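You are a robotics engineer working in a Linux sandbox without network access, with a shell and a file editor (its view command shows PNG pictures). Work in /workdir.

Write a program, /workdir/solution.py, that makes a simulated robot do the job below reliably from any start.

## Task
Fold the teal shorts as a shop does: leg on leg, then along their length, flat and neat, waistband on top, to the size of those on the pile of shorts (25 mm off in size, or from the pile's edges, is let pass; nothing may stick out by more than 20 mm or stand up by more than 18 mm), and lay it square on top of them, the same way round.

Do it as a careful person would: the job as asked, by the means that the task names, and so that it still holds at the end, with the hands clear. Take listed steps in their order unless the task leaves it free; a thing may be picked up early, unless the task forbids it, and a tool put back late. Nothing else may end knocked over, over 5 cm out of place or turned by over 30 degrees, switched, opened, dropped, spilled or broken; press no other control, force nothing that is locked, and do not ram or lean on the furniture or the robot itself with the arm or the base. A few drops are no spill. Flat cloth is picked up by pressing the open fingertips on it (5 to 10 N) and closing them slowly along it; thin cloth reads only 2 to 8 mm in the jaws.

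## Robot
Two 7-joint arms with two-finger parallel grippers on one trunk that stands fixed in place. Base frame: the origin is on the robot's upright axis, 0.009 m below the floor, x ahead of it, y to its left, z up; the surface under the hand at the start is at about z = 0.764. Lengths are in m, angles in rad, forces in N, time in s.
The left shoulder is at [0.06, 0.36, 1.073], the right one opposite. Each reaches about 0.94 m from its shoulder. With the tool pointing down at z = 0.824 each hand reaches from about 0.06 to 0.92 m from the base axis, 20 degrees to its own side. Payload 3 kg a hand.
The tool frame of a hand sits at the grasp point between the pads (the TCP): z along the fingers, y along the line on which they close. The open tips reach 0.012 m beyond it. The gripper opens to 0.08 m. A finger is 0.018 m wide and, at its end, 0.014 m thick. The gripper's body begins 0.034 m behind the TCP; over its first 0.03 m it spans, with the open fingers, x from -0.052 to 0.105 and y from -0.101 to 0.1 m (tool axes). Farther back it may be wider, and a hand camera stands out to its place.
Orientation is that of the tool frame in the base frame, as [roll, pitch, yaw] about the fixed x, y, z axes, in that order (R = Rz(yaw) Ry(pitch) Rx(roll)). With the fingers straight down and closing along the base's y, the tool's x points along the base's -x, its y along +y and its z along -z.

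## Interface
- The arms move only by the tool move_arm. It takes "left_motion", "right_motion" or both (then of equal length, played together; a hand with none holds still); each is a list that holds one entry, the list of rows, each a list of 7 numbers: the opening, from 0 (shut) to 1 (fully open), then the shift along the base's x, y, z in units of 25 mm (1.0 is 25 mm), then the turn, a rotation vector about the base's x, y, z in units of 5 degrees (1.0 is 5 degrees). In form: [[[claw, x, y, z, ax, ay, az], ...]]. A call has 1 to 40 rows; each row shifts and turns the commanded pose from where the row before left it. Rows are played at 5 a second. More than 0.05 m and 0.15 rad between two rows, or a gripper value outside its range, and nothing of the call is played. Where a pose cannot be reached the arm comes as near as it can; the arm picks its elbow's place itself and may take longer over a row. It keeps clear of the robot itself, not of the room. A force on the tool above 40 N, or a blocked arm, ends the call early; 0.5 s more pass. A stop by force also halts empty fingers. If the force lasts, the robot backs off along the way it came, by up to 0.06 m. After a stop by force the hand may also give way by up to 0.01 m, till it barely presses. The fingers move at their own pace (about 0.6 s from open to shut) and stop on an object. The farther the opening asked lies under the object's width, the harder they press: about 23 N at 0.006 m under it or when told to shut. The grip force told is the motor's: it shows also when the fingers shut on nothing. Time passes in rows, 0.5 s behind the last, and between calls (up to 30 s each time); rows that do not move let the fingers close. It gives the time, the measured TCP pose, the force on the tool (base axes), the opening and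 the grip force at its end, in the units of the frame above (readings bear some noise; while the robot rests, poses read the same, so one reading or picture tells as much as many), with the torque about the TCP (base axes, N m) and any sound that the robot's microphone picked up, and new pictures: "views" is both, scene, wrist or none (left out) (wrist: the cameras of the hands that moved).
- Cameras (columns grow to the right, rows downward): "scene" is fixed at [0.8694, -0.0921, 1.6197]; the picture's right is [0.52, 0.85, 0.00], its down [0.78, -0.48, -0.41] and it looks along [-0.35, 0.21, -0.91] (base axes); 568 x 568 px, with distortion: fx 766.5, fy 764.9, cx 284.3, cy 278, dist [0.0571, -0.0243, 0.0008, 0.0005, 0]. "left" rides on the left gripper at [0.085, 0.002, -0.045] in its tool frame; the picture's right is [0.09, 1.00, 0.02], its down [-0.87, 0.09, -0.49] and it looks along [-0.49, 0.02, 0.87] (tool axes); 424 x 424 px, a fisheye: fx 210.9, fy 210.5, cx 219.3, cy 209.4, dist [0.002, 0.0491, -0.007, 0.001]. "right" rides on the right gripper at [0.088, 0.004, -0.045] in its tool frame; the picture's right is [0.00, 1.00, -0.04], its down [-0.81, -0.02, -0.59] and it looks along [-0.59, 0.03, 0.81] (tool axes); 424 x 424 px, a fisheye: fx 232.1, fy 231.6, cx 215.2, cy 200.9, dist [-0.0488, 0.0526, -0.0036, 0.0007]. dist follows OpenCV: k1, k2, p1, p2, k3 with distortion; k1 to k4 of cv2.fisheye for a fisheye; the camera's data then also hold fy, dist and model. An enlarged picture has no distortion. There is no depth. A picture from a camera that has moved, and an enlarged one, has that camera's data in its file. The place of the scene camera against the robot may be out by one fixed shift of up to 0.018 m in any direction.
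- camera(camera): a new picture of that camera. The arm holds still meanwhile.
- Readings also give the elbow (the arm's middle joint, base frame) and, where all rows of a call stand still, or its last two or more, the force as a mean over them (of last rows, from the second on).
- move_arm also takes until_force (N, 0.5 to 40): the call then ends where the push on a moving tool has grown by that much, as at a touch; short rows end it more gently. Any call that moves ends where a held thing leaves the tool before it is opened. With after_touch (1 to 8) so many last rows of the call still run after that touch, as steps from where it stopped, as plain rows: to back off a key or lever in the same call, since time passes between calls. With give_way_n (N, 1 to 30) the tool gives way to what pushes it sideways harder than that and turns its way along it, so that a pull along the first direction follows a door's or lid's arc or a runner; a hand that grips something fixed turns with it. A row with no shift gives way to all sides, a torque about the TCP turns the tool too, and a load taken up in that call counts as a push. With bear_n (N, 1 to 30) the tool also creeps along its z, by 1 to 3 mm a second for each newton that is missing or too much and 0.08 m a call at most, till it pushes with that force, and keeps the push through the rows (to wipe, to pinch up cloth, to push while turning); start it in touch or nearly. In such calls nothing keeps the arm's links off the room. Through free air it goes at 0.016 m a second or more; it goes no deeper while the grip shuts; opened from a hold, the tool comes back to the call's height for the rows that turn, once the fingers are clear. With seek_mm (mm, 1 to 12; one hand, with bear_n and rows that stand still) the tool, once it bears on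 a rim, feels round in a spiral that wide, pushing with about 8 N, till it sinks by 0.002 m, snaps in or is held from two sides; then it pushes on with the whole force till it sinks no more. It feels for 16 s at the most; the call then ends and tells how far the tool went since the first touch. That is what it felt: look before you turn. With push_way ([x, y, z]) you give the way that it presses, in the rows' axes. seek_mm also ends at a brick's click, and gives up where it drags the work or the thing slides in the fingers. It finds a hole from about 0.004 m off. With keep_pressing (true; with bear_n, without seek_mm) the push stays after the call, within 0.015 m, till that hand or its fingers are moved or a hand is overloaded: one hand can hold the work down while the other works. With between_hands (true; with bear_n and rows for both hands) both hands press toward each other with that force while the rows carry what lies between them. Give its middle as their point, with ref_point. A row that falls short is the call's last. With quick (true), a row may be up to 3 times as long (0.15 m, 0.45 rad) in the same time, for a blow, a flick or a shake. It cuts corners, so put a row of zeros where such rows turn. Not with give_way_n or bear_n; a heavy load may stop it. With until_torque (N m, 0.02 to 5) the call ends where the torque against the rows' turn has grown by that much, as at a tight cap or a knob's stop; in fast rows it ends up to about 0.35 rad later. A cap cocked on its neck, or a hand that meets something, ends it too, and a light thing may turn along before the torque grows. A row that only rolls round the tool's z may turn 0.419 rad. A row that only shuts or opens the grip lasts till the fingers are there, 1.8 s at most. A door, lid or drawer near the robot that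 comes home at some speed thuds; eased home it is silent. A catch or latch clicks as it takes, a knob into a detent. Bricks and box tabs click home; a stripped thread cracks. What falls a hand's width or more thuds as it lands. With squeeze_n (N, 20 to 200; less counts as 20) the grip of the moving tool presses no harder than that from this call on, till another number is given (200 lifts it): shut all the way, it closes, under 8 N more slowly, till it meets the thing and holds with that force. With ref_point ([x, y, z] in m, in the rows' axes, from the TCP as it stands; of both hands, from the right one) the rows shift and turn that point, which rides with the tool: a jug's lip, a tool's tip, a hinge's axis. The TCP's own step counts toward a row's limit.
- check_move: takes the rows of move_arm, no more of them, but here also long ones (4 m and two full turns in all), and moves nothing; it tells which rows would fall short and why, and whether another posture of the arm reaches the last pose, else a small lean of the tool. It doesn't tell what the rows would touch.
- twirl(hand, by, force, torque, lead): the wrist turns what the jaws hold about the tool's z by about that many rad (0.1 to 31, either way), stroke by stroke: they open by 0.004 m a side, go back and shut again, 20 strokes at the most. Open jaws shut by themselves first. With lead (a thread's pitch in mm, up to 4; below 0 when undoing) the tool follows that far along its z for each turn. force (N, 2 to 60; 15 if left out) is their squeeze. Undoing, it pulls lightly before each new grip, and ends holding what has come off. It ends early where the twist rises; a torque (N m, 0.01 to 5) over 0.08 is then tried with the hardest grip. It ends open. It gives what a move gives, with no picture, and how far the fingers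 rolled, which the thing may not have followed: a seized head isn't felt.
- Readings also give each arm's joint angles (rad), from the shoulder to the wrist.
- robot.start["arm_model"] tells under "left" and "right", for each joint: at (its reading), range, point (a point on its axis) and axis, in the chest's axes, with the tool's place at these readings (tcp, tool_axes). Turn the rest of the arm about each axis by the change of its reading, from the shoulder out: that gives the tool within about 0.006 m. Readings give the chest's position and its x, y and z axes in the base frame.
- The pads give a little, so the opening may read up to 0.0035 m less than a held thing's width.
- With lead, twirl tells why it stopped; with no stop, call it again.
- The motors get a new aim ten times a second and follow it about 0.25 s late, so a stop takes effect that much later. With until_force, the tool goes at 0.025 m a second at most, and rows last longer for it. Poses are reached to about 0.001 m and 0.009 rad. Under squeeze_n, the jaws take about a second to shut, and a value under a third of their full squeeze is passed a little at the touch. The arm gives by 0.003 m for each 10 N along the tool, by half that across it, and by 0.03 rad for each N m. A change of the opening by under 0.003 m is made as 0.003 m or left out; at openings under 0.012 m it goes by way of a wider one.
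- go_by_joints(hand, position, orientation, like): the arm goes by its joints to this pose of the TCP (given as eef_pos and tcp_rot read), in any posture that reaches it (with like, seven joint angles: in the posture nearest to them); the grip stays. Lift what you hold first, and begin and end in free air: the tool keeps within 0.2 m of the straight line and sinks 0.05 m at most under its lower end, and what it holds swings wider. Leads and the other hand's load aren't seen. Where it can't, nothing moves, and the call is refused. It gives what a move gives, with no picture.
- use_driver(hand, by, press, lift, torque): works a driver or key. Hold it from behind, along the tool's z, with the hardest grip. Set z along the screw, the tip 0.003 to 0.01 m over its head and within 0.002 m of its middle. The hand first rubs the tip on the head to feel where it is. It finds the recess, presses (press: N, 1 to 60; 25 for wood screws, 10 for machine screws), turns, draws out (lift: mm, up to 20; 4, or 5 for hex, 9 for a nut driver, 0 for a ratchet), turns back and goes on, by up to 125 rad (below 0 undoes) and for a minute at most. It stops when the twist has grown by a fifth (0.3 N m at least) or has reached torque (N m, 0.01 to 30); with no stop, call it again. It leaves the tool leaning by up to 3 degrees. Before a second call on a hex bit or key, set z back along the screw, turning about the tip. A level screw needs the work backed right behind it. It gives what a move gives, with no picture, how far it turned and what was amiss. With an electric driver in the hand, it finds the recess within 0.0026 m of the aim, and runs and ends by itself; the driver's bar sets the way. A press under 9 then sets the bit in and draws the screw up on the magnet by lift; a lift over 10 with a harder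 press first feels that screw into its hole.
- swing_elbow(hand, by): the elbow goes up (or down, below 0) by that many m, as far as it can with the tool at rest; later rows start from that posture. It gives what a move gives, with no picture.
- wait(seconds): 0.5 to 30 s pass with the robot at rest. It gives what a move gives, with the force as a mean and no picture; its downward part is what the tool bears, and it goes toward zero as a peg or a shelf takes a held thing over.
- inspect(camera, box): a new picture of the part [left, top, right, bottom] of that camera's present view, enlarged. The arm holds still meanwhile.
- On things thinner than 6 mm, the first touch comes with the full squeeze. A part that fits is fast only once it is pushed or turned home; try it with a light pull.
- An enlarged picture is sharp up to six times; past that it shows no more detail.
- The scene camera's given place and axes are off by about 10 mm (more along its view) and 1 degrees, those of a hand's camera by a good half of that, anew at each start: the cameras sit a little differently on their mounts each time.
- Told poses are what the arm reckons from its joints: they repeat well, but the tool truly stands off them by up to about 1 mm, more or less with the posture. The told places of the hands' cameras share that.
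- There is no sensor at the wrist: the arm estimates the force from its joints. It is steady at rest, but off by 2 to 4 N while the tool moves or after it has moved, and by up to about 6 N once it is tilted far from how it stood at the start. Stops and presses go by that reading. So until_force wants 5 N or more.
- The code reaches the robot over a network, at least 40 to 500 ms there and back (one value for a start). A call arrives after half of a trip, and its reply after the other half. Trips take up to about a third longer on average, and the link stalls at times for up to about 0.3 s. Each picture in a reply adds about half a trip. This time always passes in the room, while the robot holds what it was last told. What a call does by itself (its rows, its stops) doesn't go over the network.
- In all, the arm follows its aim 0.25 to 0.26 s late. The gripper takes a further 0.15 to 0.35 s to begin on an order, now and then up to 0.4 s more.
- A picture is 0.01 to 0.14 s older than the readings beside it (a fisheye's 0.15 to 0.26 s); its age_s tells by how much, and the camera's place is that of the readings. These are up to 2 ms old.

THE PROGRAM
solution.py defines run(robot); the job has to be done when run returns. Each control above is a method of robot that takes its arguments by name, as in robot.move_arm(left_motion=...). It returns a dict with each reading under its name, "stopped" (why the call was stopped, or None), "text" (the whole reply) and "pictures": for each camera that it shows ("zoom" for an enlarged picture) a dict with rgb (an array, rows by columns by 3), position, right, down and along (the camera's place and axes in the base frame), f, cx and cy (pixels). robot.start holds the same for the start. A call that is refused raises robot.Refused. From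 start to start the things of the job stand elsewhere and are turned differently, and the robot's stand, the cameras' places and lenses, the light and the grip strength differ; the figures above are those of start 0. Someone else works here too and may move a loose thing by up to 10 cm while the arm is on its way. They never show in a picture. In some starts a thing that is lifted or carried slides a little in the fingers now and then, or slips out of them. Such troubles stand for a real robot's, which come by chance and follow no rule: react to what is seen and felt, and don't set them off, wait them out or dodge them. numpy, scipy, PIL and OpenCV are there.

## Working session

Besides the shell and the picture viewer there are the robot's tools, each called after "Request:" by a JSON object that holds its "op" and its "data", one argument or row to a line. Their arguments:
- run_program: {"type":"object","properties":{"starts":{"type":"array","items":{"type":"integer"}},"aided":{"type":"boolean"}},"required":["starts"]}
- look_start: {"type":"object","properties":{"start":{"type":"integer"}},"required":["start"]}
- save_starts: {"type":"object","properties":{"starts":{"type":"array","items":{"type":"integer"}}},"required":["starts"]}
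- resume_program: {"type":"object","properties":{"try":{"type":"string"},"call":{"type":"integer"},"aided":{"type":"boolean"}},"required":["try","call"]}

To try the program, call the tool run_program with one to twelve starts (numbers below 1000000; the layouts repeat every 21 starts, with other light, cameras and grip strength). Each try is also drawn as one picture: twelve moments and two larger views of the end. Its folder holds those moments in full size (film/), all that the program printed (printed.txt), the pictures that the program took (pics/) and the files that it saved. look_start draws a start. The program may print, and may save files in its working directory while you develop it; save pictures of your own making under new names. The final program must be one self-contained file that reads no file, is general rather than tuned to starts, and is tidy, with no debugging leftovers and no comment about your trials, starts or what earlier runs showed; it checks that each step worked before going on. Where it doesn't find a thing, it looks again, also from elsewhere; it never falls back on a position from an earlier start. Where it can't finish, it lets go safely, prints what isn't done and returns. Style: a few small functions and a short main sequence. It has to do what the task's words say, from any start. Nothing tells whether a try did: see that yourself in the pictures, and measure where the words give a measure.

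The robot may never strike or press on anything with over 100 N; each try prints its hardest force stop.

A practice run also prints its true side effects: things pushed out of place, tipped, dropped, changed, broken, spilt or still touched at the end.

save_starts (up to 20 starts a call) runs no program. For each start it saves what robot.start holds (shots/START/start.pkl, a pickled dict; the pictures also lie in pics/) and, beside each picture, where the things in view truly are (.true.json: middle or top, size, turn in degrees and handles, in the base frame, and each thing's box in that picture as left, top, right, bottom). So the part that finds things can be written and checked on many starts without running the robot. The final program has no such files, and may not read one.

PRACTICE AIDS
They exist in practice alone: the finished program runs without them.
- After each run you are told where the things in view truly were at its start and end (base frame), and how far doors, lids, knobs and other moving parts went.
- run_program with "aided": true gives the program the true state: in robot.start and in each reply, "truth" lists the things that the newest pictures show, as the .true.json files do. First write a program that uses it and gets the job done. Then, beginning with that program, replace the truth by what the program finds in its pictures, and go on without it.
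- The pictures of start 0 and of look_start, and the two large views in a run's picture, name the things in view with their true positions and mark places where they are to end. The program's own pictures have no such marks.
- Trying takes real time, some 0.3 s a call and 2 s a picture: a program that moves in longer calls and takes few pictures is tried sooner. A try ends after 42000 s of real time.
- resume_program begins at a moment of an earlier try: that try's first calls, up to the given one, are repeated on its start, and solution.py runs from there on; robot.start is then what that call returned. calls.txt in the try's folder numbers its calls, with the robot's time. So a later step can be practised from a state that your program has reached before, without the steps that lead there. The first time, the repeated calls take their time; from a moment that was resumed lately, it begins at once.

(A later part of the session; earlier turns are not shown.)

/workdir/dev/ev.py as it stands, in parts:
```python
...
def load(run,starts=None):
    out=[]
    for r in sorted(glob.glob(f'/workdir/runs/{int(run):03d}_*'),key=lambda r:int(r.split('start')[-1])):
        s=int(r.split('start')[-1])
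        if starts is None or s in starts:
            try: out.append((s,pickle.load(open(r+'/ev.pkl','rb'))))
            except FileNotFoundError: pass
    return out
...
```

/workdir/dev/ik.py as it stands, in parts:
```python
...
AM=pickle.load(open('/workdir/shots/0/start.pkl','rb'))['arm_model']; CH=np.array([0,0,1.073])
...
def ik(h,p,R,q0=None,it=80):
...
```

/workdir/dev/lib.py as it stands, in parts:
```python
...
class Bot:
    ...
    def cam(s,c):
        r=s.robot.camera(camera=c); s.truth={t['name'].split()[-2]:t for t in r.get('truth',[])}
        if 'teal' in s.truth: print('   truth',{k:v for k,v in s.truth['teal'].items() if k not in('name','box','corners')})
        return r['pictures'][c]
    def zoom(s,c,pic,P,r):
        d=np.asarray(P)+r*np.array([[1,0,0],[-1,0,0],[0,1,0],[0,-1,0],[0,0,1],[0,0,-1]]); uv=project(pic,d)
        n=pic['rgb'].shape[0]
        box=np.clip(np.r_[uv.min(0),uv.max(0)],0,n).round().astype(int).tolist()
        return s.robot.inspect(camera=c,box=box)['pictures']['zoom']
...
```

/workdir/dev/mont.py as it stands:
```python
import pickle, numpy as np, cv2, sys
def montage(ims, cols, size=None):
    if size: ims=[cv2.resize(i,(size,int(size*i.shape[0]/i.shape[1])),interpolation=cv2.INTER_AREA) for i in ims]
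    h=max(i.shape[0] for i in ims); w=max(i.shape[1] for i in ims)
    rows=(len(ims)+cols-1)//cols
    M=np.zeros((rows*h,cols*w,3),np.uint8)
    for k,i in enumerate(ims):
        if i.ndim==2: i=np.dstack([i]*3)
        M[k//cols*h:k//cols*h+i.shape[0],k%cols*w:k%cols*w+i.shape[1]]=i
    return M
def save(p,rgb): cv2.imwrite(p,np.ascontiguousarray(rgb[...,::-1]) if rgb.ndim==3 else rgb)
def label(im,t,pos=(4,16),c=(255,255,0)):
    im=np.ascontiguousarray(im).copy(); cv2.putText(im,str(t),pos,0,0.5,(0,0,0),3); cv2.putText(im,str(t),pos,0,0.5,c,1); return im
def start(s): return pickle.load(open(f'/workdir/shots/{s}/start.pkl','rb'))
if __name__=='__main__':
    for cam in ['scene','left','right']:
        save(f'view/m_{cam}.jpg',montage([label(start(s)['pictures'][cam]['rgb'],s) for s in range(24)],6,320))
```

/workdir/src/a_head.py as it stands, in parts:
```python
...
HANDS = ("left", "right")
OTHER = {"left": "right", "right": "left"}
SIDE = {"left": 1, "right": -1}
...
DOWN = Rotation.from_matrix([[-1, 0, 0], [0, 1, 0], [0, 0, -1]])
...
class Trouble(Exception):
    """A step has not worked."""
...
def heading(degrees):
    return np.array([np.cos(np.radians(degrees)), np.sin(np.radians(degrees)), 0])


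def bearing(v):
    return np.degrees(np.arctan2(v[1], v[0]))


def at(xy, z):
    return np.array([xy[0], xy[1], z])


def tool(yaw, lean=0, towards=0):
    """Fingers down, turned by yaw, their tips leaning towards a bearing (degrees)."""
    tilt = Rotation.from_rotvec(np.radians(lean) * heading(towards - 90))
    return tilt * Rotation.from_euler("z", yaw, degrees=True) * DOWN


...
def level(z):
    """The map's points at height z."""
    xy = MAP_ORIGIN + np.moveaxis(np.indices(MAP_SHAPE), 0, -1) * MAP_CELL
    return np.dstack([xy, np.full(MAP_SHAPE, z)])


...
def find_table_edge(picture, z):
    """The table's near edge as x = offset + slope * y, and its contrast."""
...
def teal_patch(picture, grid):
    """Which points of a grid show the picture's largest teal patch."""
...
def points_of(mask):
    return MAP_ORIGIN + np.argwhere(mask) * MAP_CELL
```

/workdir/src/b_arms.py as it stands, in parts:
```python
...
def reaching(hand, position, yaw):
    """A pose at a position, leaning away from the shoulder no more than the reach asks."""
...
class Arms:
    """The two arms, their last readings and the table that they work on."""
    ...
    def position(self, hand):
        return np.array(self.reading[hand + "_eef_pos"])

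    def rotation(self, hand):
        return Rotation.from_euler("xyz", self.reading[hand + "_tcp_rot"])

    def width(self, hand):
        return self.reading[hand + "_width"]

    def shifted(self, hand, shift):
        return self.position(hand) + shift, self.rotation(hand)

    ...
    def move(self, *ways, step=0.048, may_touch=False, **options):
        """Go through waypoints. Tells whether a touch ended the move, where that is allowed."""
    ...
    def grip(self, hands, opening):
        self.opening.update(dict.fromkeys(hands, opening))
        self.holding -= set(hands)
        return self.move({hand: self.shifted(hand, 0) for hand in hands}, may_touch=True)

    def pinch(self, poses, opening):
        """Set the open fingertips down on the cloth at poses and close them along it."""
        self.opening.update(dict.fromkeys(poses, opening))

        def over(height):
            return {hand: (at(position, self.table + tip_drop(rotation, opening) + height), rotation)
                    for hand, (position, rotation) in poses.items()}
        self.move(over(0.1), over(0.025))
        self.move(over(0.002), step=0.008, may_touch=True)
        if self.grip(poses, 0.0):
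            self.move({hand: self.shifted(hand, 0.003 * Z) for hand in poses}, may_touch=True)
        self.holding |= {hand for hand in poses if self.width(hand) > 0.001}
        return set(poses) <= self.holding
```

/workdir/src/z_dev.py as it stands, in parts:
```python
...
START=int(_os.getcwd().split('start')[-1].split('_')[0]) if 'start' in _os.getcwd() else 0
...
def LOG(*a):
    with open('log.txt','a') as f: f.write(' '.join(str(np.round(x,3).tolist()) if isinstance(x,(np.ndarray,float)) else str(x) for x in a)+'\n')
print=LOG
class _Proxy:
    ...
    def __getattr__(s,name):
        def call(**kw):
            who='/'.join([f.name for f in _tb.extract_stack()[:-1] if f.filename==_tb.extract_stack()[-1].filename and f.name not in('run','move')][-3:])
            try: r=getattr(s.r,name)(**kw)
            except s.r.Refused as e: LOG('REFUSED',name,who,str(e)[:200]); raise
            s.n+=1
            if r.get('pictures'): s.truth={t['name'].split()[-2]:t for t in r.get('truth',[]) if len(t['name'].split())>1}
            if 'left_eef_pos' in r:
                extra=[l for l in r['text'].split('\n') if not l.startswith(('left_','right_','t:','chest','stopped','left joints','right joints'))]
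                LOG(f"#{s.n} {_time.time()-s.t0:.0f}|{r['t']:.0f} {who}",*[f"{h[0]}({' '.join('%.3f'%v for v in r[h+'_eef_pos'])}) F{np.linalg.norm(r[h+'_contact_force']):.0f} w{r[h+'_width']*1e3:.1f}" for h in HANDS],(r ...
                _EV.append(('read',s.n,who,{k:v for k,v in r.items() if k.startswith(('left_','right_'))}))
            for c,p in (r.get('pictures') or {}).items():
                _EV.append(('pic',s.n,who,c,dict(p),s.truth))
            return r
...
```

```bash
cd /workdir; cat runs/033_start0/log.txt; grep -v '^#' runs/033_start[1-5]/log.txt | cut -c14-; python dev/ev.py 33 'sl=[2,3,4,5,6,-1]' res=0.004
```

```text
#1 1|1 survey l(0.520 0.280 1.141) F3 w79.9 r(0.600 -0.251 1.140) F1 w79.9  
#3 5|4 survey l(0.684 0.423 0.800) F2 w79.9 r(0.600 -0.250 1.140) F2 w79.9  
#4 7|6 survey l(0.683 0.422 0.775) F1 w79.9 r(0.600 -0.250 1.140) F2 w79.9 stopped in row 8 (left hand): the force on the tool passed its limit at 40 N (the readings are from after the stop); the commanded pose is now the measured one ['stops so far: 1, the hardest at 40 N']
#5 9|10 survey l(0.734 0.146 1.063) F2 w79.9 r(0.600 -0.250 1.140) F2 w79.9  ['stops so far: 1, the hardest at 40 N']
#8 23|13 _p/pinch l(0.648 0.323 0.801) F2 w55.9 r(0.600 -0.250 1.140) F2 w79.9  ['stops so far: 1, the hardest at 40 N']
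#9 48|14 _p/pinch l(0.649 0.321 0.779) F8 w55.7 r(0.600 -0.250 1.140) F2 w79.9  ['stops so far: 1, the hardest at 40 N']
#10 80|16 _p/pinch/grip l(0.649 0.320 0.779) F6 w3.6 r(0.600 -0.250 1.140) F2 w79.9  ['stops so far: 1, the hardest at 40 N']
True
#11 145|20 trail l(0.579 -0.029 1.452) F3 w3.1 r(0.549 -0.359 0.964) F3 w79.9  ['stops so far: 1, the hardest at 40 N']
length 0.564
#13 226|26 trail l(0.581 0.533 0.942) F3 w3.1 r(0.579 -0.000 1.064) F2 w79.9  ['stops so far: 1, the hardest at 40 N']
tip [0.648, 0.042] reach 0.496 inward 105.508
#15 263|29 _p/pinch l(0.580 0.534 0.942) F1 w3.1 r(0.645 0.054 0.800) F2 w64.1  ['stops so far: 1, the hardest at 40 N']
#16 283|30 _p/pinch l(0.580 0.534 0.942) F1 w3.1 r(0.645 0.054 0.779) F6 w63.8  ['stops so far: 1, the hardest at 40 N']
#17 369|36 _p/pinch/grip l(0.581 0.534 0.942) F2 w3.1 r(0.645 0.054 0.779) F4 w6.7  ['stops so far: 1, the hardest at 40 N']
True
#18 389|37 grip l(0.580 0.534 0.942) F2 w63.8 r(0.645 0.054 0.779) F4 w6.7  ['stops so far: 1, the hardest at 40 N']
#19 448|42 trail l(0.550 0.619 0.963) F2 w63.8 r(0.580 0.219 1.451) F2 w4.6  ['stops so far: 1, the hardest at 40 N']
length 0.6
#21 535|49 trail l(0.581 0.192 1.064) F1 w63.8 r(0.580 -0.378 0.944) F1 w4.6  ['stops so far: 1, the hardest at 40 N']
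tip [0.777, 0.147] reach 0.561 inward -124.45
#23 571|52 _p/pinch l(0.770 0.136 0.800) F3 w63.8 r(0.580 -0.377 0.944) F1 w4.6  ['stops so far: 1, the hardest at 40 N']
#24 588|53 _p/pinch l(0.771 0.137 0.779) F4 w63.6 r(0.580 -0.377 0.944) F1 w4.6  ['stops so far: 1, the hardest at 40 N']
#25 612|54 _p/pinch/grip l(0.770 0.135 0.780) F5 w2.9 r(0.580 -0.377 0.943) F2 w4.6  ['stops so far: 1, the hardest at 40 N']
True
#26 685|60  l(0.800 0.517 1.201) F1 w2.4 r(0.800 -0.017 1.204) F2 w4.6  ['stops so far: 1, the hardest at 40 N']
#27 718|62  l(0.549 0.515 0.963) F1 w2.4 r(0.549 -0.015 0.964) F1 w4.6  ['stops so far: 1, the hardest at 40 N']
#28 743|64  l(0.450 0.515 0.814) F1 w2.4 r(0.450 -0.016 0.813) F1 w4.6  ['stops so far: 1, the hardest at 40 N']
#29 781|66 grip l(0.451 0.514 0.814) F1 w64.3 r(0.450 -0.015 0.813) F2 w64.3  ['stops so far: 1, the hardest at 40 N']
#30 800|70  l(0.621 0.250 1.143) F1 w64.3 r(0.550 -0.360 0.964) F1 w64.3  ['stops so far: 1, the hardest at 40 N']
t1/log.txt:True
t1/log.txt:length 0.436
t1/log.txt:tip [0.693, 0.009] reach 0.414 inward 114.908
t1/log.txt:True
t1/log.txt:length 0.572
t1/log.txt:tip [0.588, 0.201] reach 0.552 inward -92.445
t1/log.txt:True
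t2/log.txt:True
t2/log.txt:length 0.4
t2/log.txt:tip [0.543, 0.048] reach 0.332 inward 103.929
t2/log.txt:True
t2/log.txt:length 0.632
t2/log.txt:tip [0.6, 0.162] reach 0.574 inward -104.506
t2/log.txt:True
t3/log.txt:True
t3/log.txt:length 0.552
t3/log.txt:tip [0.648, 0.06] reach 0.467 inward 98.382
t3/log.txt:True
t3/log.txt:length 0.624
t3/log.txt:tip [0.657, 0.114] reach 0.522 inward -115.584
t3/log.txt:True
t4/log.txt:True
t4/log.txt:length 0.304
t4/log.txt:tip [0.672, 0.729] reach 0.382 inward -119.674
t4/log.txt:EXC 317, in run
t4/log.txt:    LOG(arms.pinch({"right": reaching("right", at(tip, arms.table), 0)}, 0.8))
t4/log.txt:        ~~~~~~~~~~^^^^^^^^^^^^^^^^^^^^^^^^^^^^^^^^^^^^^^^^^^^^^^^^^^^^^^^^^^^
t4/log.txt:  File "solution.py", line 357, in _p
t4/log.txt:    _EV.append(('pinch',{h:(p,R.as_matrix()) for h,(p,R) in poses.items()})); return _pinch(self,poses,*a,**k)
t4/log.txt:                                                                                     ~~~~~~^^^^^^^^^^^^^^^^^^^
t4/log.txt:  File "solution.py", line 254, in pinch
t4/log.txt:    self.move(over(0.1), over(0.025))
t4/log.txt:    ~~~~~~~~~^^^^^^^^^^^^^^^^^^^^^^^^
t4/log.txt:  File "solution.py", line 239, in move
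t4/log.txt:    raise Trouble(self.reading["stopped"] or "a pose is out of reach")
t4/log.txt:<run_path>.Trouble: a pose is out of reach
t4/log.txt:
t5/log.txt:True
t5/log.txt:length 0.536
t5/log.txt:tip [0.558, 0.057] reach 0.448 inward 98.157
t5/log.txt:True
t5/log.txt:length 0.548
t5/log.txt:tip [0.672, 0.18] reach 0.516 inward -114.363
t5/log.txt:True
```

View /workdir/view/a.jpg

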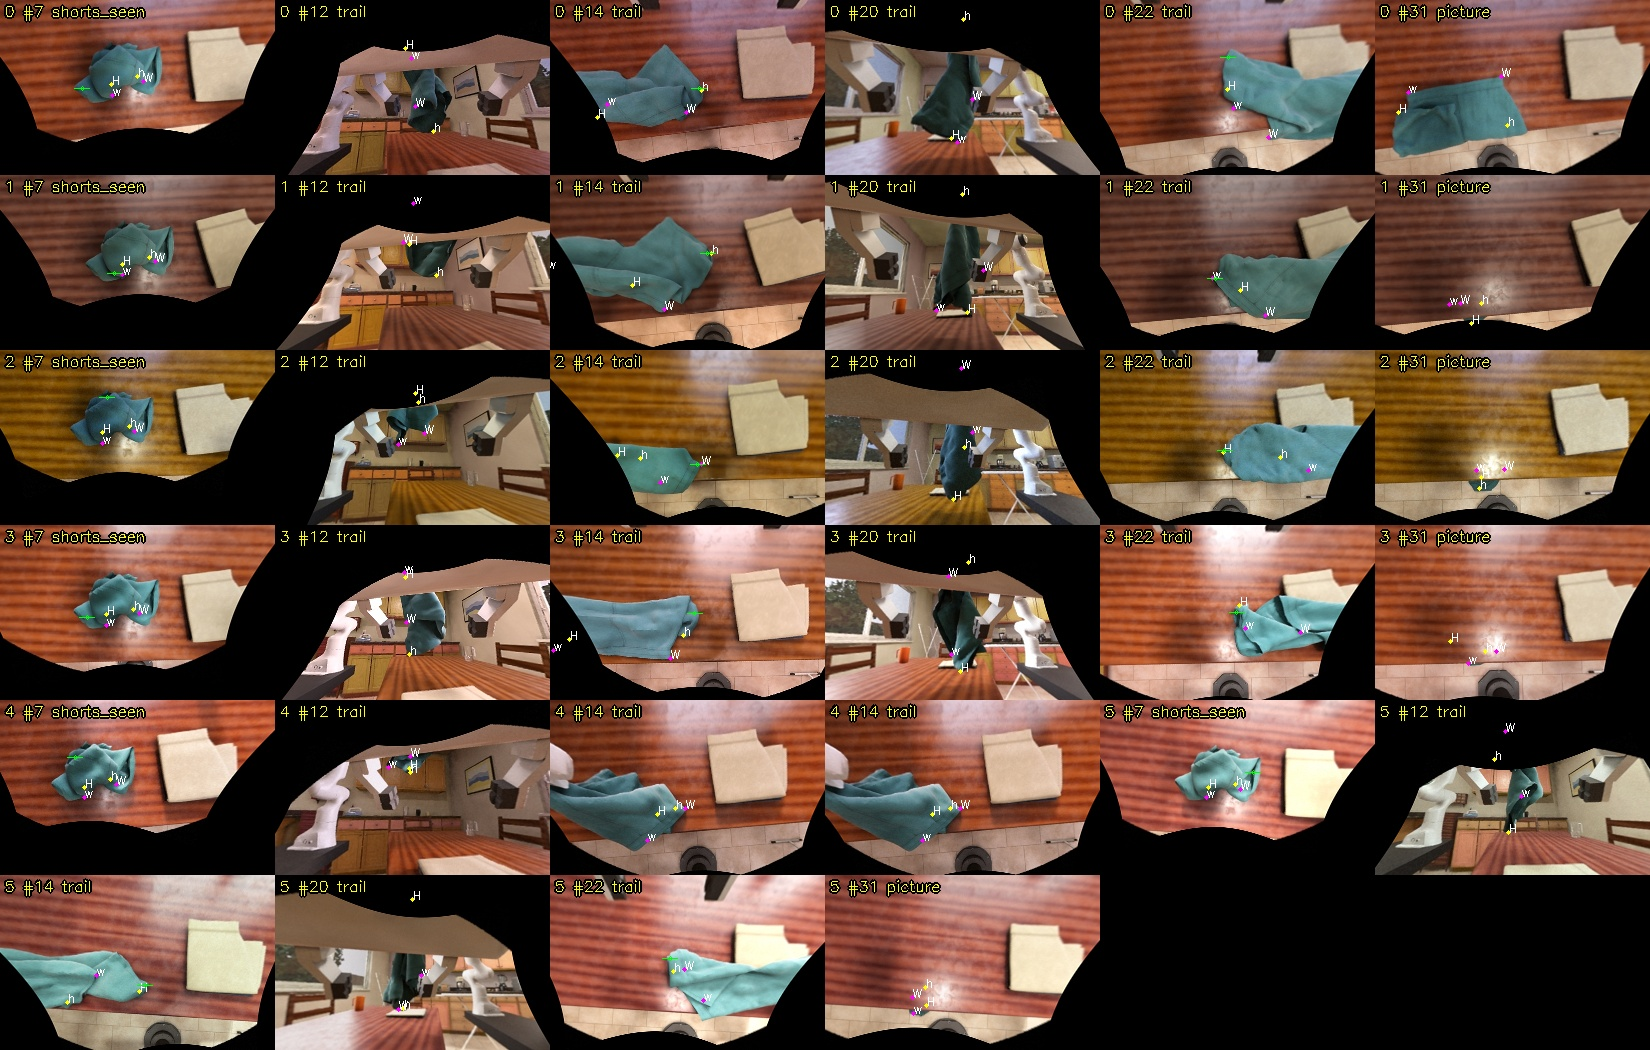

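```bash
cd /workdir && python dev/ev.py 33 'sl=[-5,-4,-3,-2]' res=0.003 cols=4 'starts=[0,1,2,3,5]' 'x=(0.35,1.0)' 'y=(-0.3,0.8)'; python - <<'E'
import sys; sys.path.insert(0,'/workdir/dev')
from ev import *
for s,D in load(33):
    P=[e for e in D['ev'] if e[0]=='pic']
    print(s,P[-5][5]['teal']['own_corners'],P[-3][5]['teal']['own_corners'])
E
```

```text
0 [[0.85, 0.566, 1.054], [0.795, -0.017, 1.199], [0.75, 0.174, 0.808], [0.807, 0.525, 0.927]] [[0.59, 0.561, 0.809], [0.543, -0.016, 0.962], [0.728, 0.159, 0.772], [0.632, 0.523, 0.774]]
1 [[0.809, 0.423, 0.794], [0.797, -0.002, 1.183], [0.697, 0.301, 0.894], [0.782, 0.504, 1.195]] [[0.767, 0.411, 0.747], [0.547, -0.001, 0.945], [0.371, 0.299, 0.694], [0.535, 0.504, 0.96]]
2 [[0.797, 0.534, 1.184], [0.864, 0.088, 0.775], [0.804, -0.03, 1.192], [0.758, 0.195, 0.934]] [[0.541, 0.533, 0.949], [0.824, 0.106, 0.784], [0.551, -0.032, 0.951], [0.531, 0.192, 0.763]]
3 [[0.819, 0.535, 1.191], [0.766, -0.057, 1.101], [0.876, 0.066, 0.879], [0.839, 0.398, 0.835]] [[0.568, 0.535, 0.951], [0.506, -0.066, 0.873], [0.663, 0.057, 0.775], [0.725, 0.401, 0.775]]
4 [[0.652, 0.312, 0.746], [0.682, 0.205, 0.747], [0.66, 0.186, 0.771], [0.609, 0.311, 0.75]] [[0.652, 0.312, 0.746], [0.682, 0.205, 0.747], [0.66, 0.186, 0.771], [0.609, 0.311, 0.75]]
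5 [[0.791, -0.01, 1.15], [0.781, 0.515, 1.121], [0.863, 0.502, 1.077], [0.776, 0.282, 0.826]] [[0.527, -0.014, 0.919], [0.53, 0.513, 0.891], [0.586, 0.52, 0.836], [0.694, 0.281, 0.75]]
```

View /workdir/view/a.jpg

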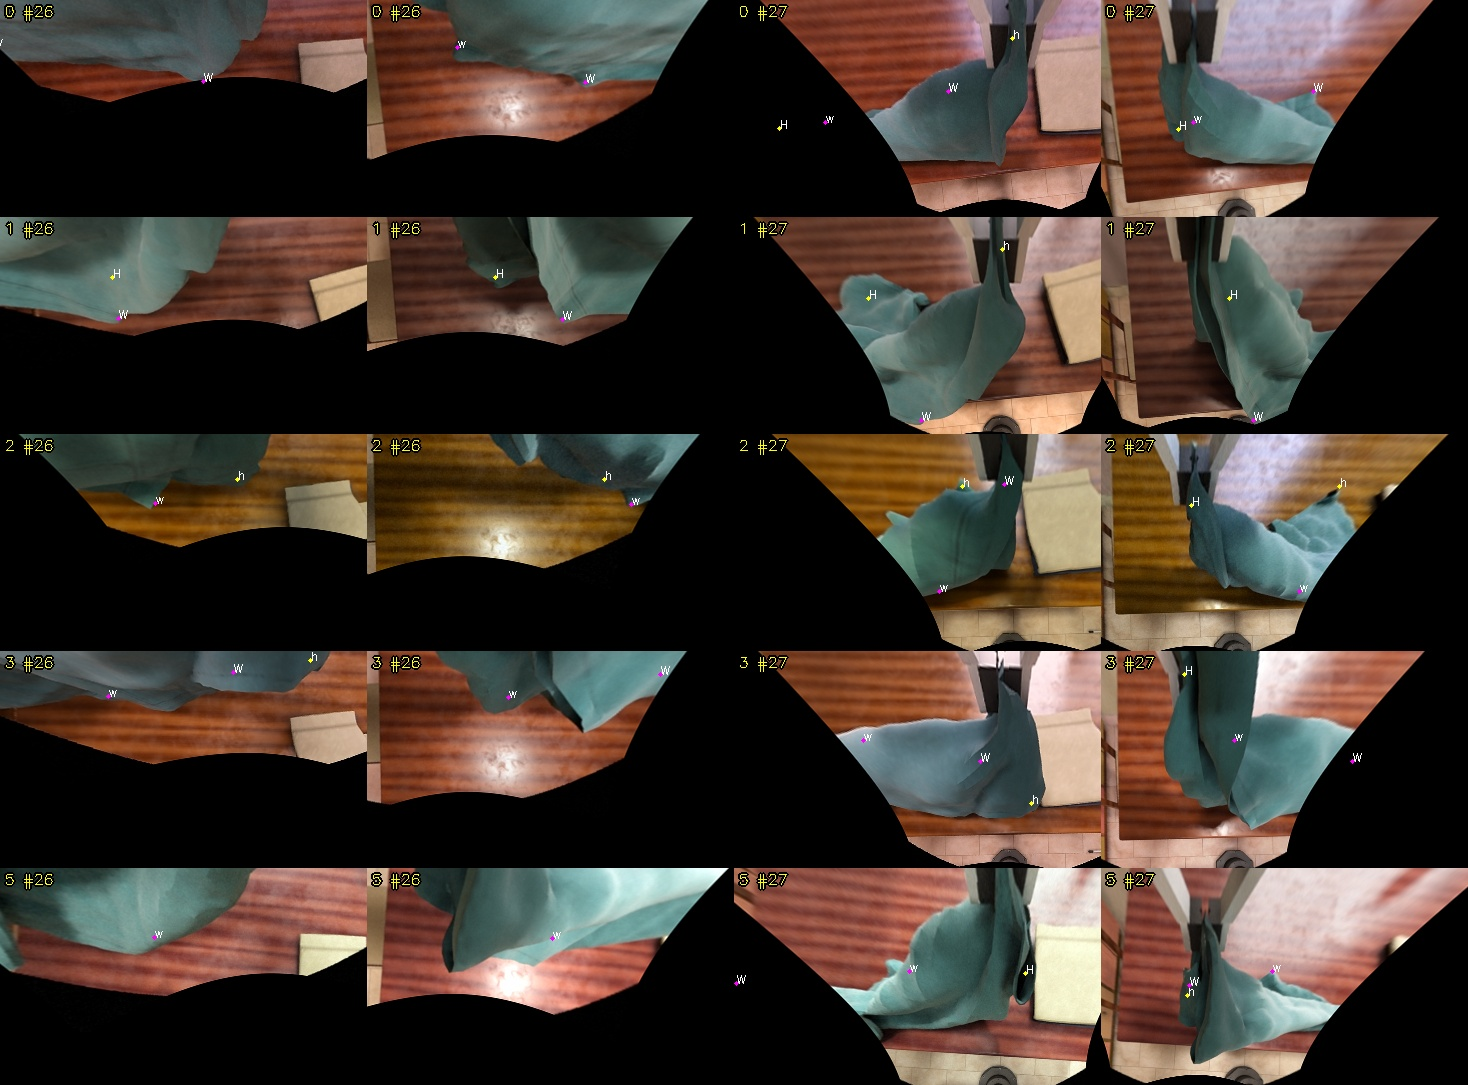

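```bash
cd /workdir && ls runs/*/pics/*zoom.png; cat > solution.py <<'E'
import sys; sys.path.insert(0,'/workdir/dev')
from lib import *
def run(robot):
    b=Bot(robot); zt=0.746; b.log=lambda t='':None
    p=b.cam('left')
    for P,r in [([0.6,0.19,zt],0.22),([0.72,0.29,zt],0.1),([0.72,0.09,zt],0.1),([0.76,0.33,zt],0.05)]:
        b.zoom('left',p,P,r)
E
```

```text
runs/004_start0/pics/001_zoom.png
runs/004_start0/pics/002_zoom.png
runs/004_start0/pics/003_zoom.png
runs/004_start0/pics/004_zoom.png
runs/007_start1/pics/018_zoom.png
runs/007_start1/pics/019_zoom.png
runs/007_start1/pics/020_zoom.png
runs/007_start1/pics/024_zoom.png
runs/007_start1/pics/025_zoom.png
runs/007_start1/pics/026_zoom.png
runs/022_start1/pics/067_zoom.png
runs/022_start1/pics/076_zoom.png
runs/022_start1/pics/084_zoom.png
runs/025_start1/pics/064_zoom.png
runs/025_start1/pics/076_zoom.png
runs/026_start1/pics/068_zoom.png
runs/027_start1/pics/081_zoom.png
runs/029_start1/pics/075_zoom.png
runs/031_start1/pics/081_zoom.png
runs/031_start1/pics/083_zoom.png
runs/031_start1/pics/100_zoom.png
runs/031_start1/pics/102_zoom.png
```

Request:
{"op": "resume_program", "data": {
  "try": "013_start1",
  "call": 30
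}}

```text
start 1: the program ran to its end; ended at 52 s after 5 calls; force stops 0; side effects: none; picture: runs/034_start1/film.png
truly, at the start (base frame, m): teal shorts middle [0.695, 0.125, 0.778], its own corners (two of the hem, then the upper outer ends) [[0.644, 0.16, 0.747], [0.673, 0.052, 0.747], [0.651, 0.033, 0.772], [0.601, 0.159, 0.751]], the middle of its top edge [0.694, 0.039, 0.791], 19% lying open; folded beige shorts middle [0.712, -0.297, 0.769]; folded blue shorts middle [0.708, -0.304, 0.754]
truly, at the end (base frame, m): teal shorts middle [0.567, 0.173, 0.734], its own corners (two of the hem, then the upper outer ends) [[0.45, -0.085, 0.642], [0.403, 0.421, 0.665], [0.78, 0.354, 0.761], [0.79, -0.002, 0.769]], the middle of its top edge [0.789, 0.182, 0.751], 75% lying open; folded beige shorts middle [0.712, -0.297, 0.769]; folded blue shorts middle [0.708, -0.304, 0.754]
```

```bash
cd /workdir && python -c "
import sys; sys.path.insert(0,'dev')
from mont import *
import glob
fs=sorted(glob.glob('runs/034*/pics/*zoom.png'))+sorted(glob.glob('runs/00[45]*/pics/*zoom.png'))[:8]
save('view/a.jpg',montage([label(cv2.imread(f)[...,::-1],f[5:8]+f.split('/')[-1][:-4]) for f in fs],4,424))"
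```

```text
(no output)
```

View /workdir/view/a.jpg

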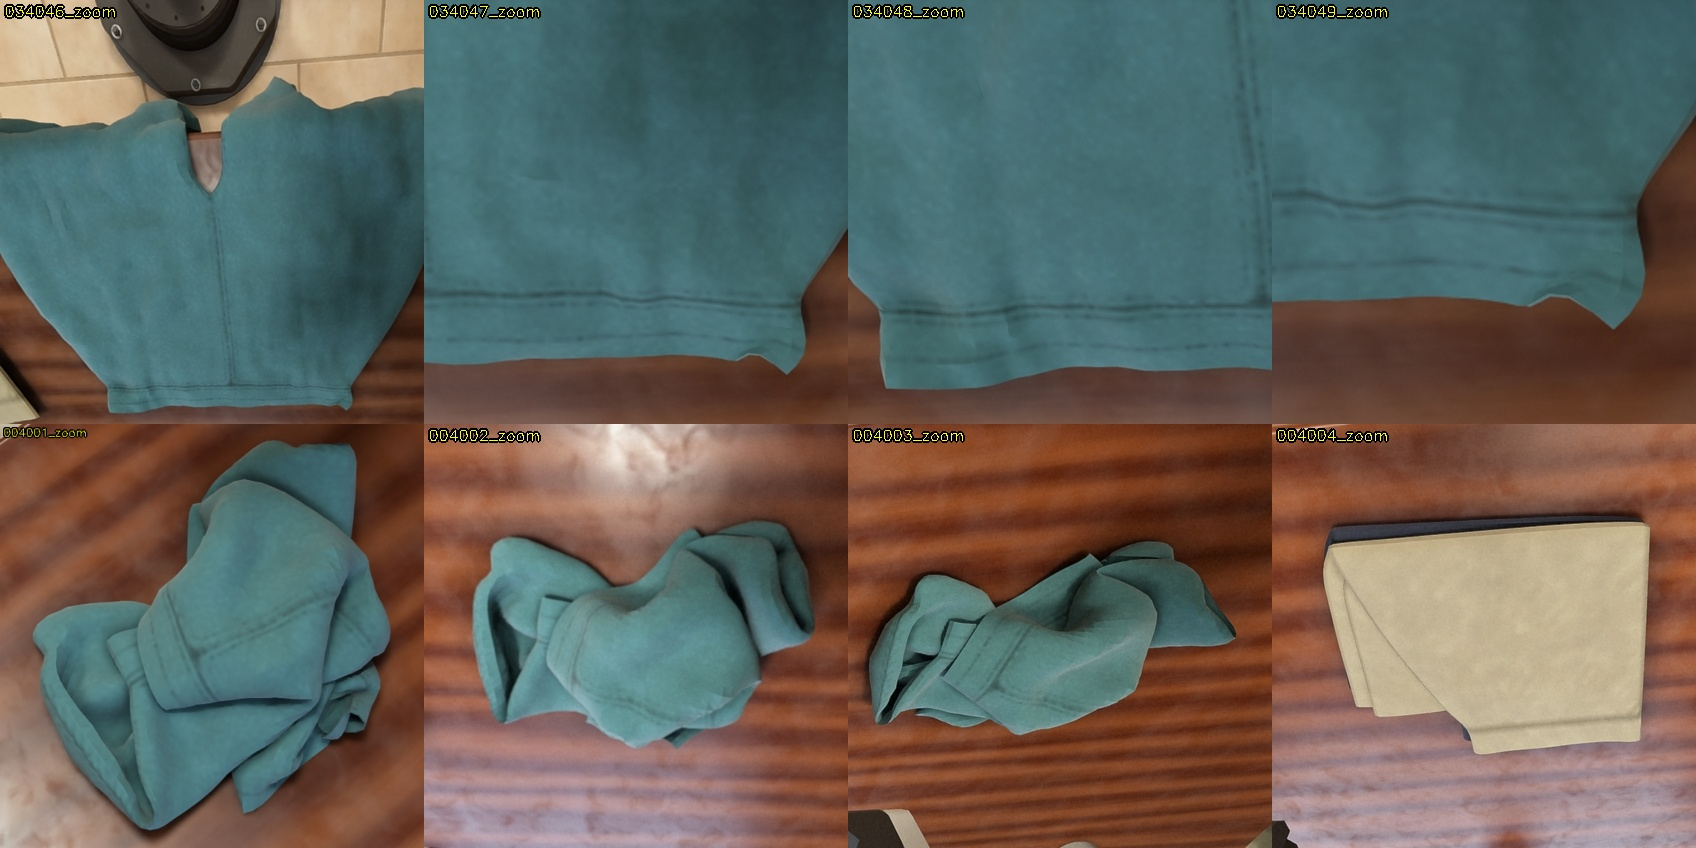

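```bash
cd /workdir && python - <<'E'
import sys; sys.path[:0]=['dev']
from ik import *
import solution as S
print(AM['left']['range'])
for h,p in [('left',[0.57,0.2,1.43]),('right',[0.57,-0.15,1.45])]:
  for sg in(1,-1):
    q=None
    for yaw in range(0,260*sg,10*sg):
        P,R=S.reaching(h,np.array(p),yaw); q,e=ik(h,P,R,q)
        if e>2e-3 or abs(q[6])>2.85: break
    print(h,yaw,q.round(2),np.degrees(np.arccos(-R.as_matrix()[2,2])))
E
cat > src/exp.py <<'E'

def lookout(arms, hand, xy, height=0.38):
    return reaching(hand, at(xy, arms.table + height), 0)

def shorts_seen(arms, hand, height=0.01):
    return teal_patch(arms.picture(hand), level(arms.table + height))

def survey(arms):
    arms.table = 0.76
    arms.move({"left": lookout(arms, "left", (0.52, 0.28)), "right": lookout(arms, "right", (0.6, -0.25))})
    picture = arms.picture("left")
    shorts = points_of(teal_patch(picture, level(arms.table)))
    spot = [shorts[:, 0].mean() - 0.08, shorts[:, 1].max() + 0.12]
    arms.move({"left": (at(spot, arms.table + 0.2), DOWN)}, {"left": (at(spot, arms.table + 0.035), DOWN)})
    arms.move({"left": (at(spot, arms.table - 0.03), DOWN)}, step=0.002, until_force=5, may_touch=True)
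    arms.table = arms.position("left")[2] - 0.012
    arms.edge = find_table_edge(picture, arms.table)[0]
    arms.move({"left": arms.shifted("left", 0.15 * Z)}, {"left": lookout(arms, "left", shorts.mean(axis=0), 0.3)})

def hung(arms, hand, turn):
    return reaching(hand, at([0.57, 0.18 * SIDE[hand]], arms.table + 0.69), SIDE[hand] * turn)

def sideways(hand, position, pitch):
    return position, tool(-80 * SIDE[hand], pitch, -80 * SIDE[hand])

def hanging_scan(arms, hand):
    other = OTHER[hand]
    top = hung(arms, hand, 0)[0]
    arms.opening[other] = 1.0
    arms.move({hand: hung(arms, hand, 120), other: sideways(other, top - 0.3 * heading(-80 * SIDE[other]) - 0.28 * Z, 60)})
    arms.robot.wait(seconds=1)
    for turn in range(120, -151, -30):
        arms.move({hand: hung(arms, hand, turn)})
        arms.picture(other)

def take(arms, hand, k):
    other = OTHER[hand]; top = arms.position(hand)
    c = np.array(arms.robot.truth['teal']['own_corners'][k])
    turn = (-150 + SIDE[hand] * (180 - 80 * SIDE[other] - bearing(c - top)) + 190) % 360 - 190
    arms.move({hand: hung(arms, hand, np.clip(turn, -165, 140))})
    arms.robot.wait(seconds=1)
    C = []
    for _ in range(2):
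        arms.picture(other); C.append(arms.robot.truth['teal']['own_corners'][k])
    c = np.mean(C, axis=0); way = heading(-80 * SIDE[other]); LOG('take', k, turn, c - top)
    arms.move({other: sideways(other, c - 0.08 * way + 0.012 * Z, 70)})
    arms.move({other: sideways(other, c + 0.018 * way + 0.012 * Z, 70)}, step=0.02)
    arms.grip([other], 0.0)
    if arms.width(other) < 0.001: raise Trouble('missed')
    arms.holding.add(other)

def run(robot):
    arms = Arms(robot)
    survey(arms)
    cloth = points_of(shorts_seen(arms, "left", 0.04))
    p = cloth.mean(axis=0) + [[0, 0], [0, 0], [0, -0.04], [0, -0.04], [0, -0.075], [0, -0.075], [0,0.04], [0.03,0]][START % 8]
    for height in (0.055, 0.035, 0.015, 0.002):
        if arms.pinch({"left": reaching("left", at(p, arms.table), -90 * (START % 2))}, 0.6, height): break
    arms.move({"left": arms.shifted("left", 0.15 * Z)})
    hanging_scan(arms, "left")
    C = np.array(arms.robot.truth['teal']['own_corners'])
    k = 2 + np.linalg.norm((C[2:] - arms.position("left"))[:, :2], axis=1).argmax()
    take(arms, "left", k)
    arms.move({"left": hung(arms, "left", -30)} if 0 else {"left": arms.shifted("left", -0.1 * Z + 0.05 * Y)})
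    arms.grip(["left"], 1.0)
    arms.move({"left": reaching("left", np.array([0.55, 0.45, 1.3]), -60), "right": reaching("right", np.array([0.57, -0.1, 1.35]), 40)})
    hanging_scan(arms, "right")
    take(arms, "right", 5 - k)
    def both(x, h, d): return {k: reaching(k, np.array([x, 0.15 + SIDE[k] * d / 2, arms.table + h]), -90 * SIDE[k]) for k in HANDS}
    arms.move({"left": both(0.55, 0.56, 0.3)["left"], "right": (both(0.55, 0.56, 0.3)["right"][0], arms.rotation("right"))})
    arms.move({"left": arms.shifted("left", 0.1 * Y)}, step=0.005, until_force=5, may_touch=True, views='wrist')
E
python - <<'E'
s=open('/workdir/src/b_arms.py').read()
s=s.replace("def pinch(self, poses, opening):","def pinch(self, poses, opening, gap=0.002):").replace("+ height), rotation)","+ gap + height), rotation)").replace("over(0.002), step","over(0), step")
open('/workdir/src/b_arms.py','w').write(s)
s=open('/workdir/src/z_dev.py').read()
s=s.replace("'stopped','left joints'","'stop','left joints'")
open('/workdir/src/z_dev.py','w').write(s)
E
cat src/a_head.py src/b_arms.py src/exp.py src/z_dev.py > solution.py; python -c "import solution"
```

```text
[[-2.86234, 2.86234], [-1.72788, 1.72788], [-2.86234, 2.86234], [0.10472, 3.03687], [-2.86234, 2.86234], [-0.57596, 3.12414], [-3.64774, 2.07694]]
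Traceback (most recent call last):
  File "<stdin>", line 9, in <module>
AttributeError: module 'solution' has no attribute 'reaching'
```

```bash
cd /workdir && python - <<'E'
import sys; sys.path[:0]=['dev']
from ik import *
import solution as S
print(AM['right']['range'])
for h,p in [('left',[0.57,0.18,1.445]),('right',[0.57,-0.18,1.445])]:
  for sg in(1,-1):
    q=None
    for yaw in range(0,260*sg,5*sg):
        P,R=S.reaching(h,np.array(p),yaw); q,e=ik(h,P,R,q)
        if e>2e-3 or not -3.6<q[6]<2.03: break
    print(h,yaw,q.round(2),np.degrees(np.arccos(-R.as_matrix()[2,2])))
E
```

```text
[[-2.86234, 2.86234], [-1.72788, 1.72788], [-2.86234, 2.86234], [0.10472, 3.03687], [-2.86234, 2.86234], [-0.57596, 3.12414], [-3.64774, 2.07694]]
left 100 [ 0.41  0.13 -0.09  0.94  0.01  1.9   2.08] 9.999999999999975
left -230 [ 0.06  0.13  0.33  0.94 -0.05  1.9  -3.65] 9.99999999999994
right 230 [ 0.02  0.13  0.38  0.94 -0.06  1.9  -3.64] 9.99999999999994
right -100 [ 0.41  0.13 -0.09  0.94  0.01  1.9   2.08] 9.999999999999975
```

```bash
cd /workdir && python - <<'E'
s=open('src/exp.py').read()
s=s.replace("hung(arms, hand, 120)","hung(arms, hand, 85)").replace("range(120, -151, -30)","range(85, -216, -30)")
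s=s.replace("(-150 + SIDE[hand] * (180 - 80 * SIDE[other] - bearing(c - top)) + 190) % 360 - 190","(-215 + SIDE[hand] * (180 - 80 * SIDE[other] - bearing(c - top)) + 245) % 360 - 245").replace("-165, 140","-220, 90")
open('src/exp.py','w').write(s)
E
cat src/a_head.py src/b_arms.py src/exp.py src/z_dev.py > solution.py; python -c "import solution"
```

```text
(no output)
```

Request:
{"op": "run_program", "data": {
  "starts": [0,1,2,3,4,5,6,7],
  "aided": true
}}

```text
start 0: the program ran to its end; ended at 48 s after 35 calls; force stops 0; side effects: teal shorts is still touched; picture: runs/035_start0/film.png
truly, at the start (base frame, m): teal shorts middle [0.714, 0.171, 0.796], its own corners (two of the hem, then the upper outer ends) [[0.661, 0.204, 0.765], [0.694, 0.098, 0.765], [0.673, 0.078, 0.789], [0.618, 0.202, 0.768]], the middle of its top edge [0.716, 0.085, 0.809], 19% lying open; folded beige shorts middle [0.74, -0.243, 0.787]; folded blue shorts middle [0.736, -0.25, 0.771]
truly, at the end (base frame, m): teal shorts middle [0.566, 0.183, 1.233], its own corners (two of the hem, then the upper outer ends) [[0.567, 0.119, 1.024], [0.608, 0.212, 0.984], [0.614, 0.234, 1.238], [0.553, 0.097, 1.318]], the middle of its top edge [0.619, 0.171, 1.393], 10% lying open

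start 1: the program ran to its end; ended at 94 s after 69 calls; force stops 0; side effects: teal shorts is still touched; picture: runs/035_start1/film.png
truly, at the start (base frame, m): teal shorts middle [0.695, 0.125, 0.778], its own corners (two of the hem, then the upper outer ends) [[0.644, 0.16, 0.747], [0.673, 0.052, 0.747], [0.651, 0.033, 0.772], [0.601, 0.159, 0.751]], the middle of its top edge [0.694, 0.039, 0.791], 19% lying open; folded beige shorts middle [0.712, -0.297, 0.769]; folded blue shorts middle [0.708, -0.304, 0.754]
truly, at the end (base frame, m): teal shorts middle [0.57, -0.186, 1.182], its own corners (two of the hem, then the upper outer ends) [[0.542, -0.176, 0.913], [0.57, -0.104, 1.001], [0.575, -0.168, 1.448], [0.643, -0.098, 1.263]], the middle of its top edge [0.663, -0.181, 1.307], 14% lying open

start 2: the program ran to its end; ended at 47 s after 35 calls; force stops 0; side effects: teal shorts is still touched; picture: runs/035_start2/film.png
truly, at the start (base frame, m): teal shorts middle [0.72, 0.203, 0.794], its own corners (two of the hem, then the upper outer ends) [[0.67, 0.241, 0.763], [0.694, 0.132, 0.763], [0.671, 0.114, 0.788], [0.627, 0.242, 0.767]], the middle of its top edge [0.714, 0.117, 0.808], 19% lying open; folded beige shorts middle [0.72, -0.212, 0.785]; folded blue shorts middle [0.715, -0.218, 0.77]
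truly, at the end (base frame, m): teal shorts middle [0.57, 0.183, 1.163], its own corners (two of the hem, then the upper outer ends) [[0.518, 0.096, 0.972], [0.547, 0.271, 0.958], [0.624, 0.19, 1.263], [0.639, 0.157, 1.286]], the middle of its top edge [0.608, 0.186, 1.441], 15% lying open; folded beige shorts middle [0.72, -0.212, 0.785]

start 3: the program ran to its end; ended at 23 s after 10 calls; force stops 0; side effects: none; picture: runs/035_start3/film.png
truly, at the start (base frame, m): teal shorts middle [0.692, 0.186, 0.792], its own corners (two of the hem, then the upper outer ends) [[0.642, 0.224, 0.761], [0.665, 0.115, 0.761], [0.643, 0.097, 0.785], [0.599, 0.226, 0.764]], the middle of its top edge [0.686, 0.1, 0.805], 19% lying open; folded beige shorts middle [0.673, -0.227, 0.783]; folded blue shorts middle [0.669, -0.233, 0.768]
truly, at the end (base frame, m): teal shorts middle [0.692, 0.186, 0.791], its own corners (two of the hem, then the upper outer ends) [[0.642, 0.224, 0.761], [0.665, 0.115, 0.761], [0.642, 0.098, 0.785], [0.599, 0.226, 0.765]], the middle of its top edge [0.684, 0.1, 0.803], 20% lying open; folded beige shorts middle [0.673, -0.227, 0.783]; folded blue shorts middle [0.669, -0.233, 0.768]

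start 4: the program ran to its end; ended at 52 s after 38 calls; force stops 0; side effects: teal shorts is still touched; picture: runs/035_start4/film.png
truly, at the start (base frame, m): teal shorts middle [0.704, 0.277, 0.777], its own corners (two of the hem, then the upper outer ends) [[0.652, 0.312, 0.746], [0.682, 0.205, 0.747], [0.66, 0.186, 0.771], [0.609, 0.311, 0.75]], the middle of its top edge [0.703, 0.191, 0.791], 19% lying open; folded beige shorts middle [0.724, -0.132, 0.768]; folded blue shorts middle [0.72, -0.138, 0.753]
truly, at the end (base frame, m): teal shorts middle [0.573, 0.177, 1.119], its own corners (two of the hem, then the upper outer ends) [[0.503, 0.081, 0.928], [0.557, 0.247, 0.911], [0.658, 0.187, 1.264], [0.657, 0.164, 1.262]], the middle of its top edge [0.577, 0.166, 1.422], 18% lying open; folded beige shorts middle [0.724, -0.132, 0.768]

start 5: the program ran to its end; ended at 134 s after 80 calls; force stops 0; side effects: teal shorts is still touched; picture: runs/035_start5/film.png
truly, at the start (base frame, m): teal shorts middle [0.698, 0.176, 0.777], its own corners (two of the hem, then the upper outer ends) [[0.652, 0.218, 0.747], [0.665, 0.108, 0.747], [0.641, 0.092, 0.771], [0.61, 0.224, 0.75]], the middle of its top edge [0.684, 0.091, 0.791], 19% lying open; folded beige shorts middle [0.662, -0.231, 0.769]; folded blue shorts middle [0.656, -0.236, 0.753]
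truly, at the end (base frame, m): teal shorts middle [0.548, 0.194, 1.102], its own corners (two of the hem, then the upper outer ends) [[0.532, 0.044, 0.862], [0.566, 0.356, 0.907], [0.582, 0.284, 1.256], [0.551, 0.001, 1.316]], the middle of its top edge [0.569, 0.19, 1.3], 14% lying open

start 6: the program ran to its end; ended at 47 s after 35 calls; force stops 0; side effects: teal shorts is still touched; picture: runs/035_start6/film.png
truly, at the start (base frame, m): teal shorts middle [0.708, 0.166, 0.785], its own corners (two of the hem, then the upper outer ends) [[0.658, 0.202, 0.754], [0.684, 0.094, 0.754], [0.662, 0.076, 0.778], [0.615, 0.203, 0.757]], the middle of its top edge [0.705, 0.08, 0.798], 19% lying open; folded beige shorts middle [0.695, -0.255, 0.776]; folded blue shorts middle [0.691, -0.261, 0.76]
truly, at the end (base frame, m): teal shorts middle [0.571, 0.189, 1.193], its own corners (two of the hem, then the upper outer ends) [[0.487, 0.143, 1.023], [0.572, 0.18, 0.974], [0.661, 0.221, 1.197], [0.551, 0.142, 1.225]], the middle of its top edge [0.637, 0.142, 1.332], 14% lying open; folded beige shorts middle [0.695, -0.255, 0.776]

start 7: the program ran to its end; ended at 121 s after 69 calls; force stops 0; side effects: teal shorts is still touched; picture: runs/035_start7/film.png
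truly, at the start (base frame, m): teal shorts middle [0.697, 0.209, 0.785], its own corners (two of the hem, then the upper outer ends) [[0.644, 0.243, 0.754], [0.677, 0.136, 0.754], [0.657, 0.117, 0.778], [0.601, 0.24, 0.757]], the middle of its top edge [0.699, 0.123, 0.798], 19% lying open; folded beige shorts middle [0.726, -0.21, 0.776]; folded blue shorts middle [0.722, -0.216, 0.761]
truly, at the end (base frame, m): teal shorts middle [0.568, -0.192, 1.12], its own corners (two of the hem, then the upper outer ends) [[0.513, -0.146, 0.788], [0.572, -0.107, 1.004], [0.575, -0.197, 1.466], [0.643, -0.158, 1.093]], the middle of its top edge [0.619, -0.19, 1.276], 8% lying open
```

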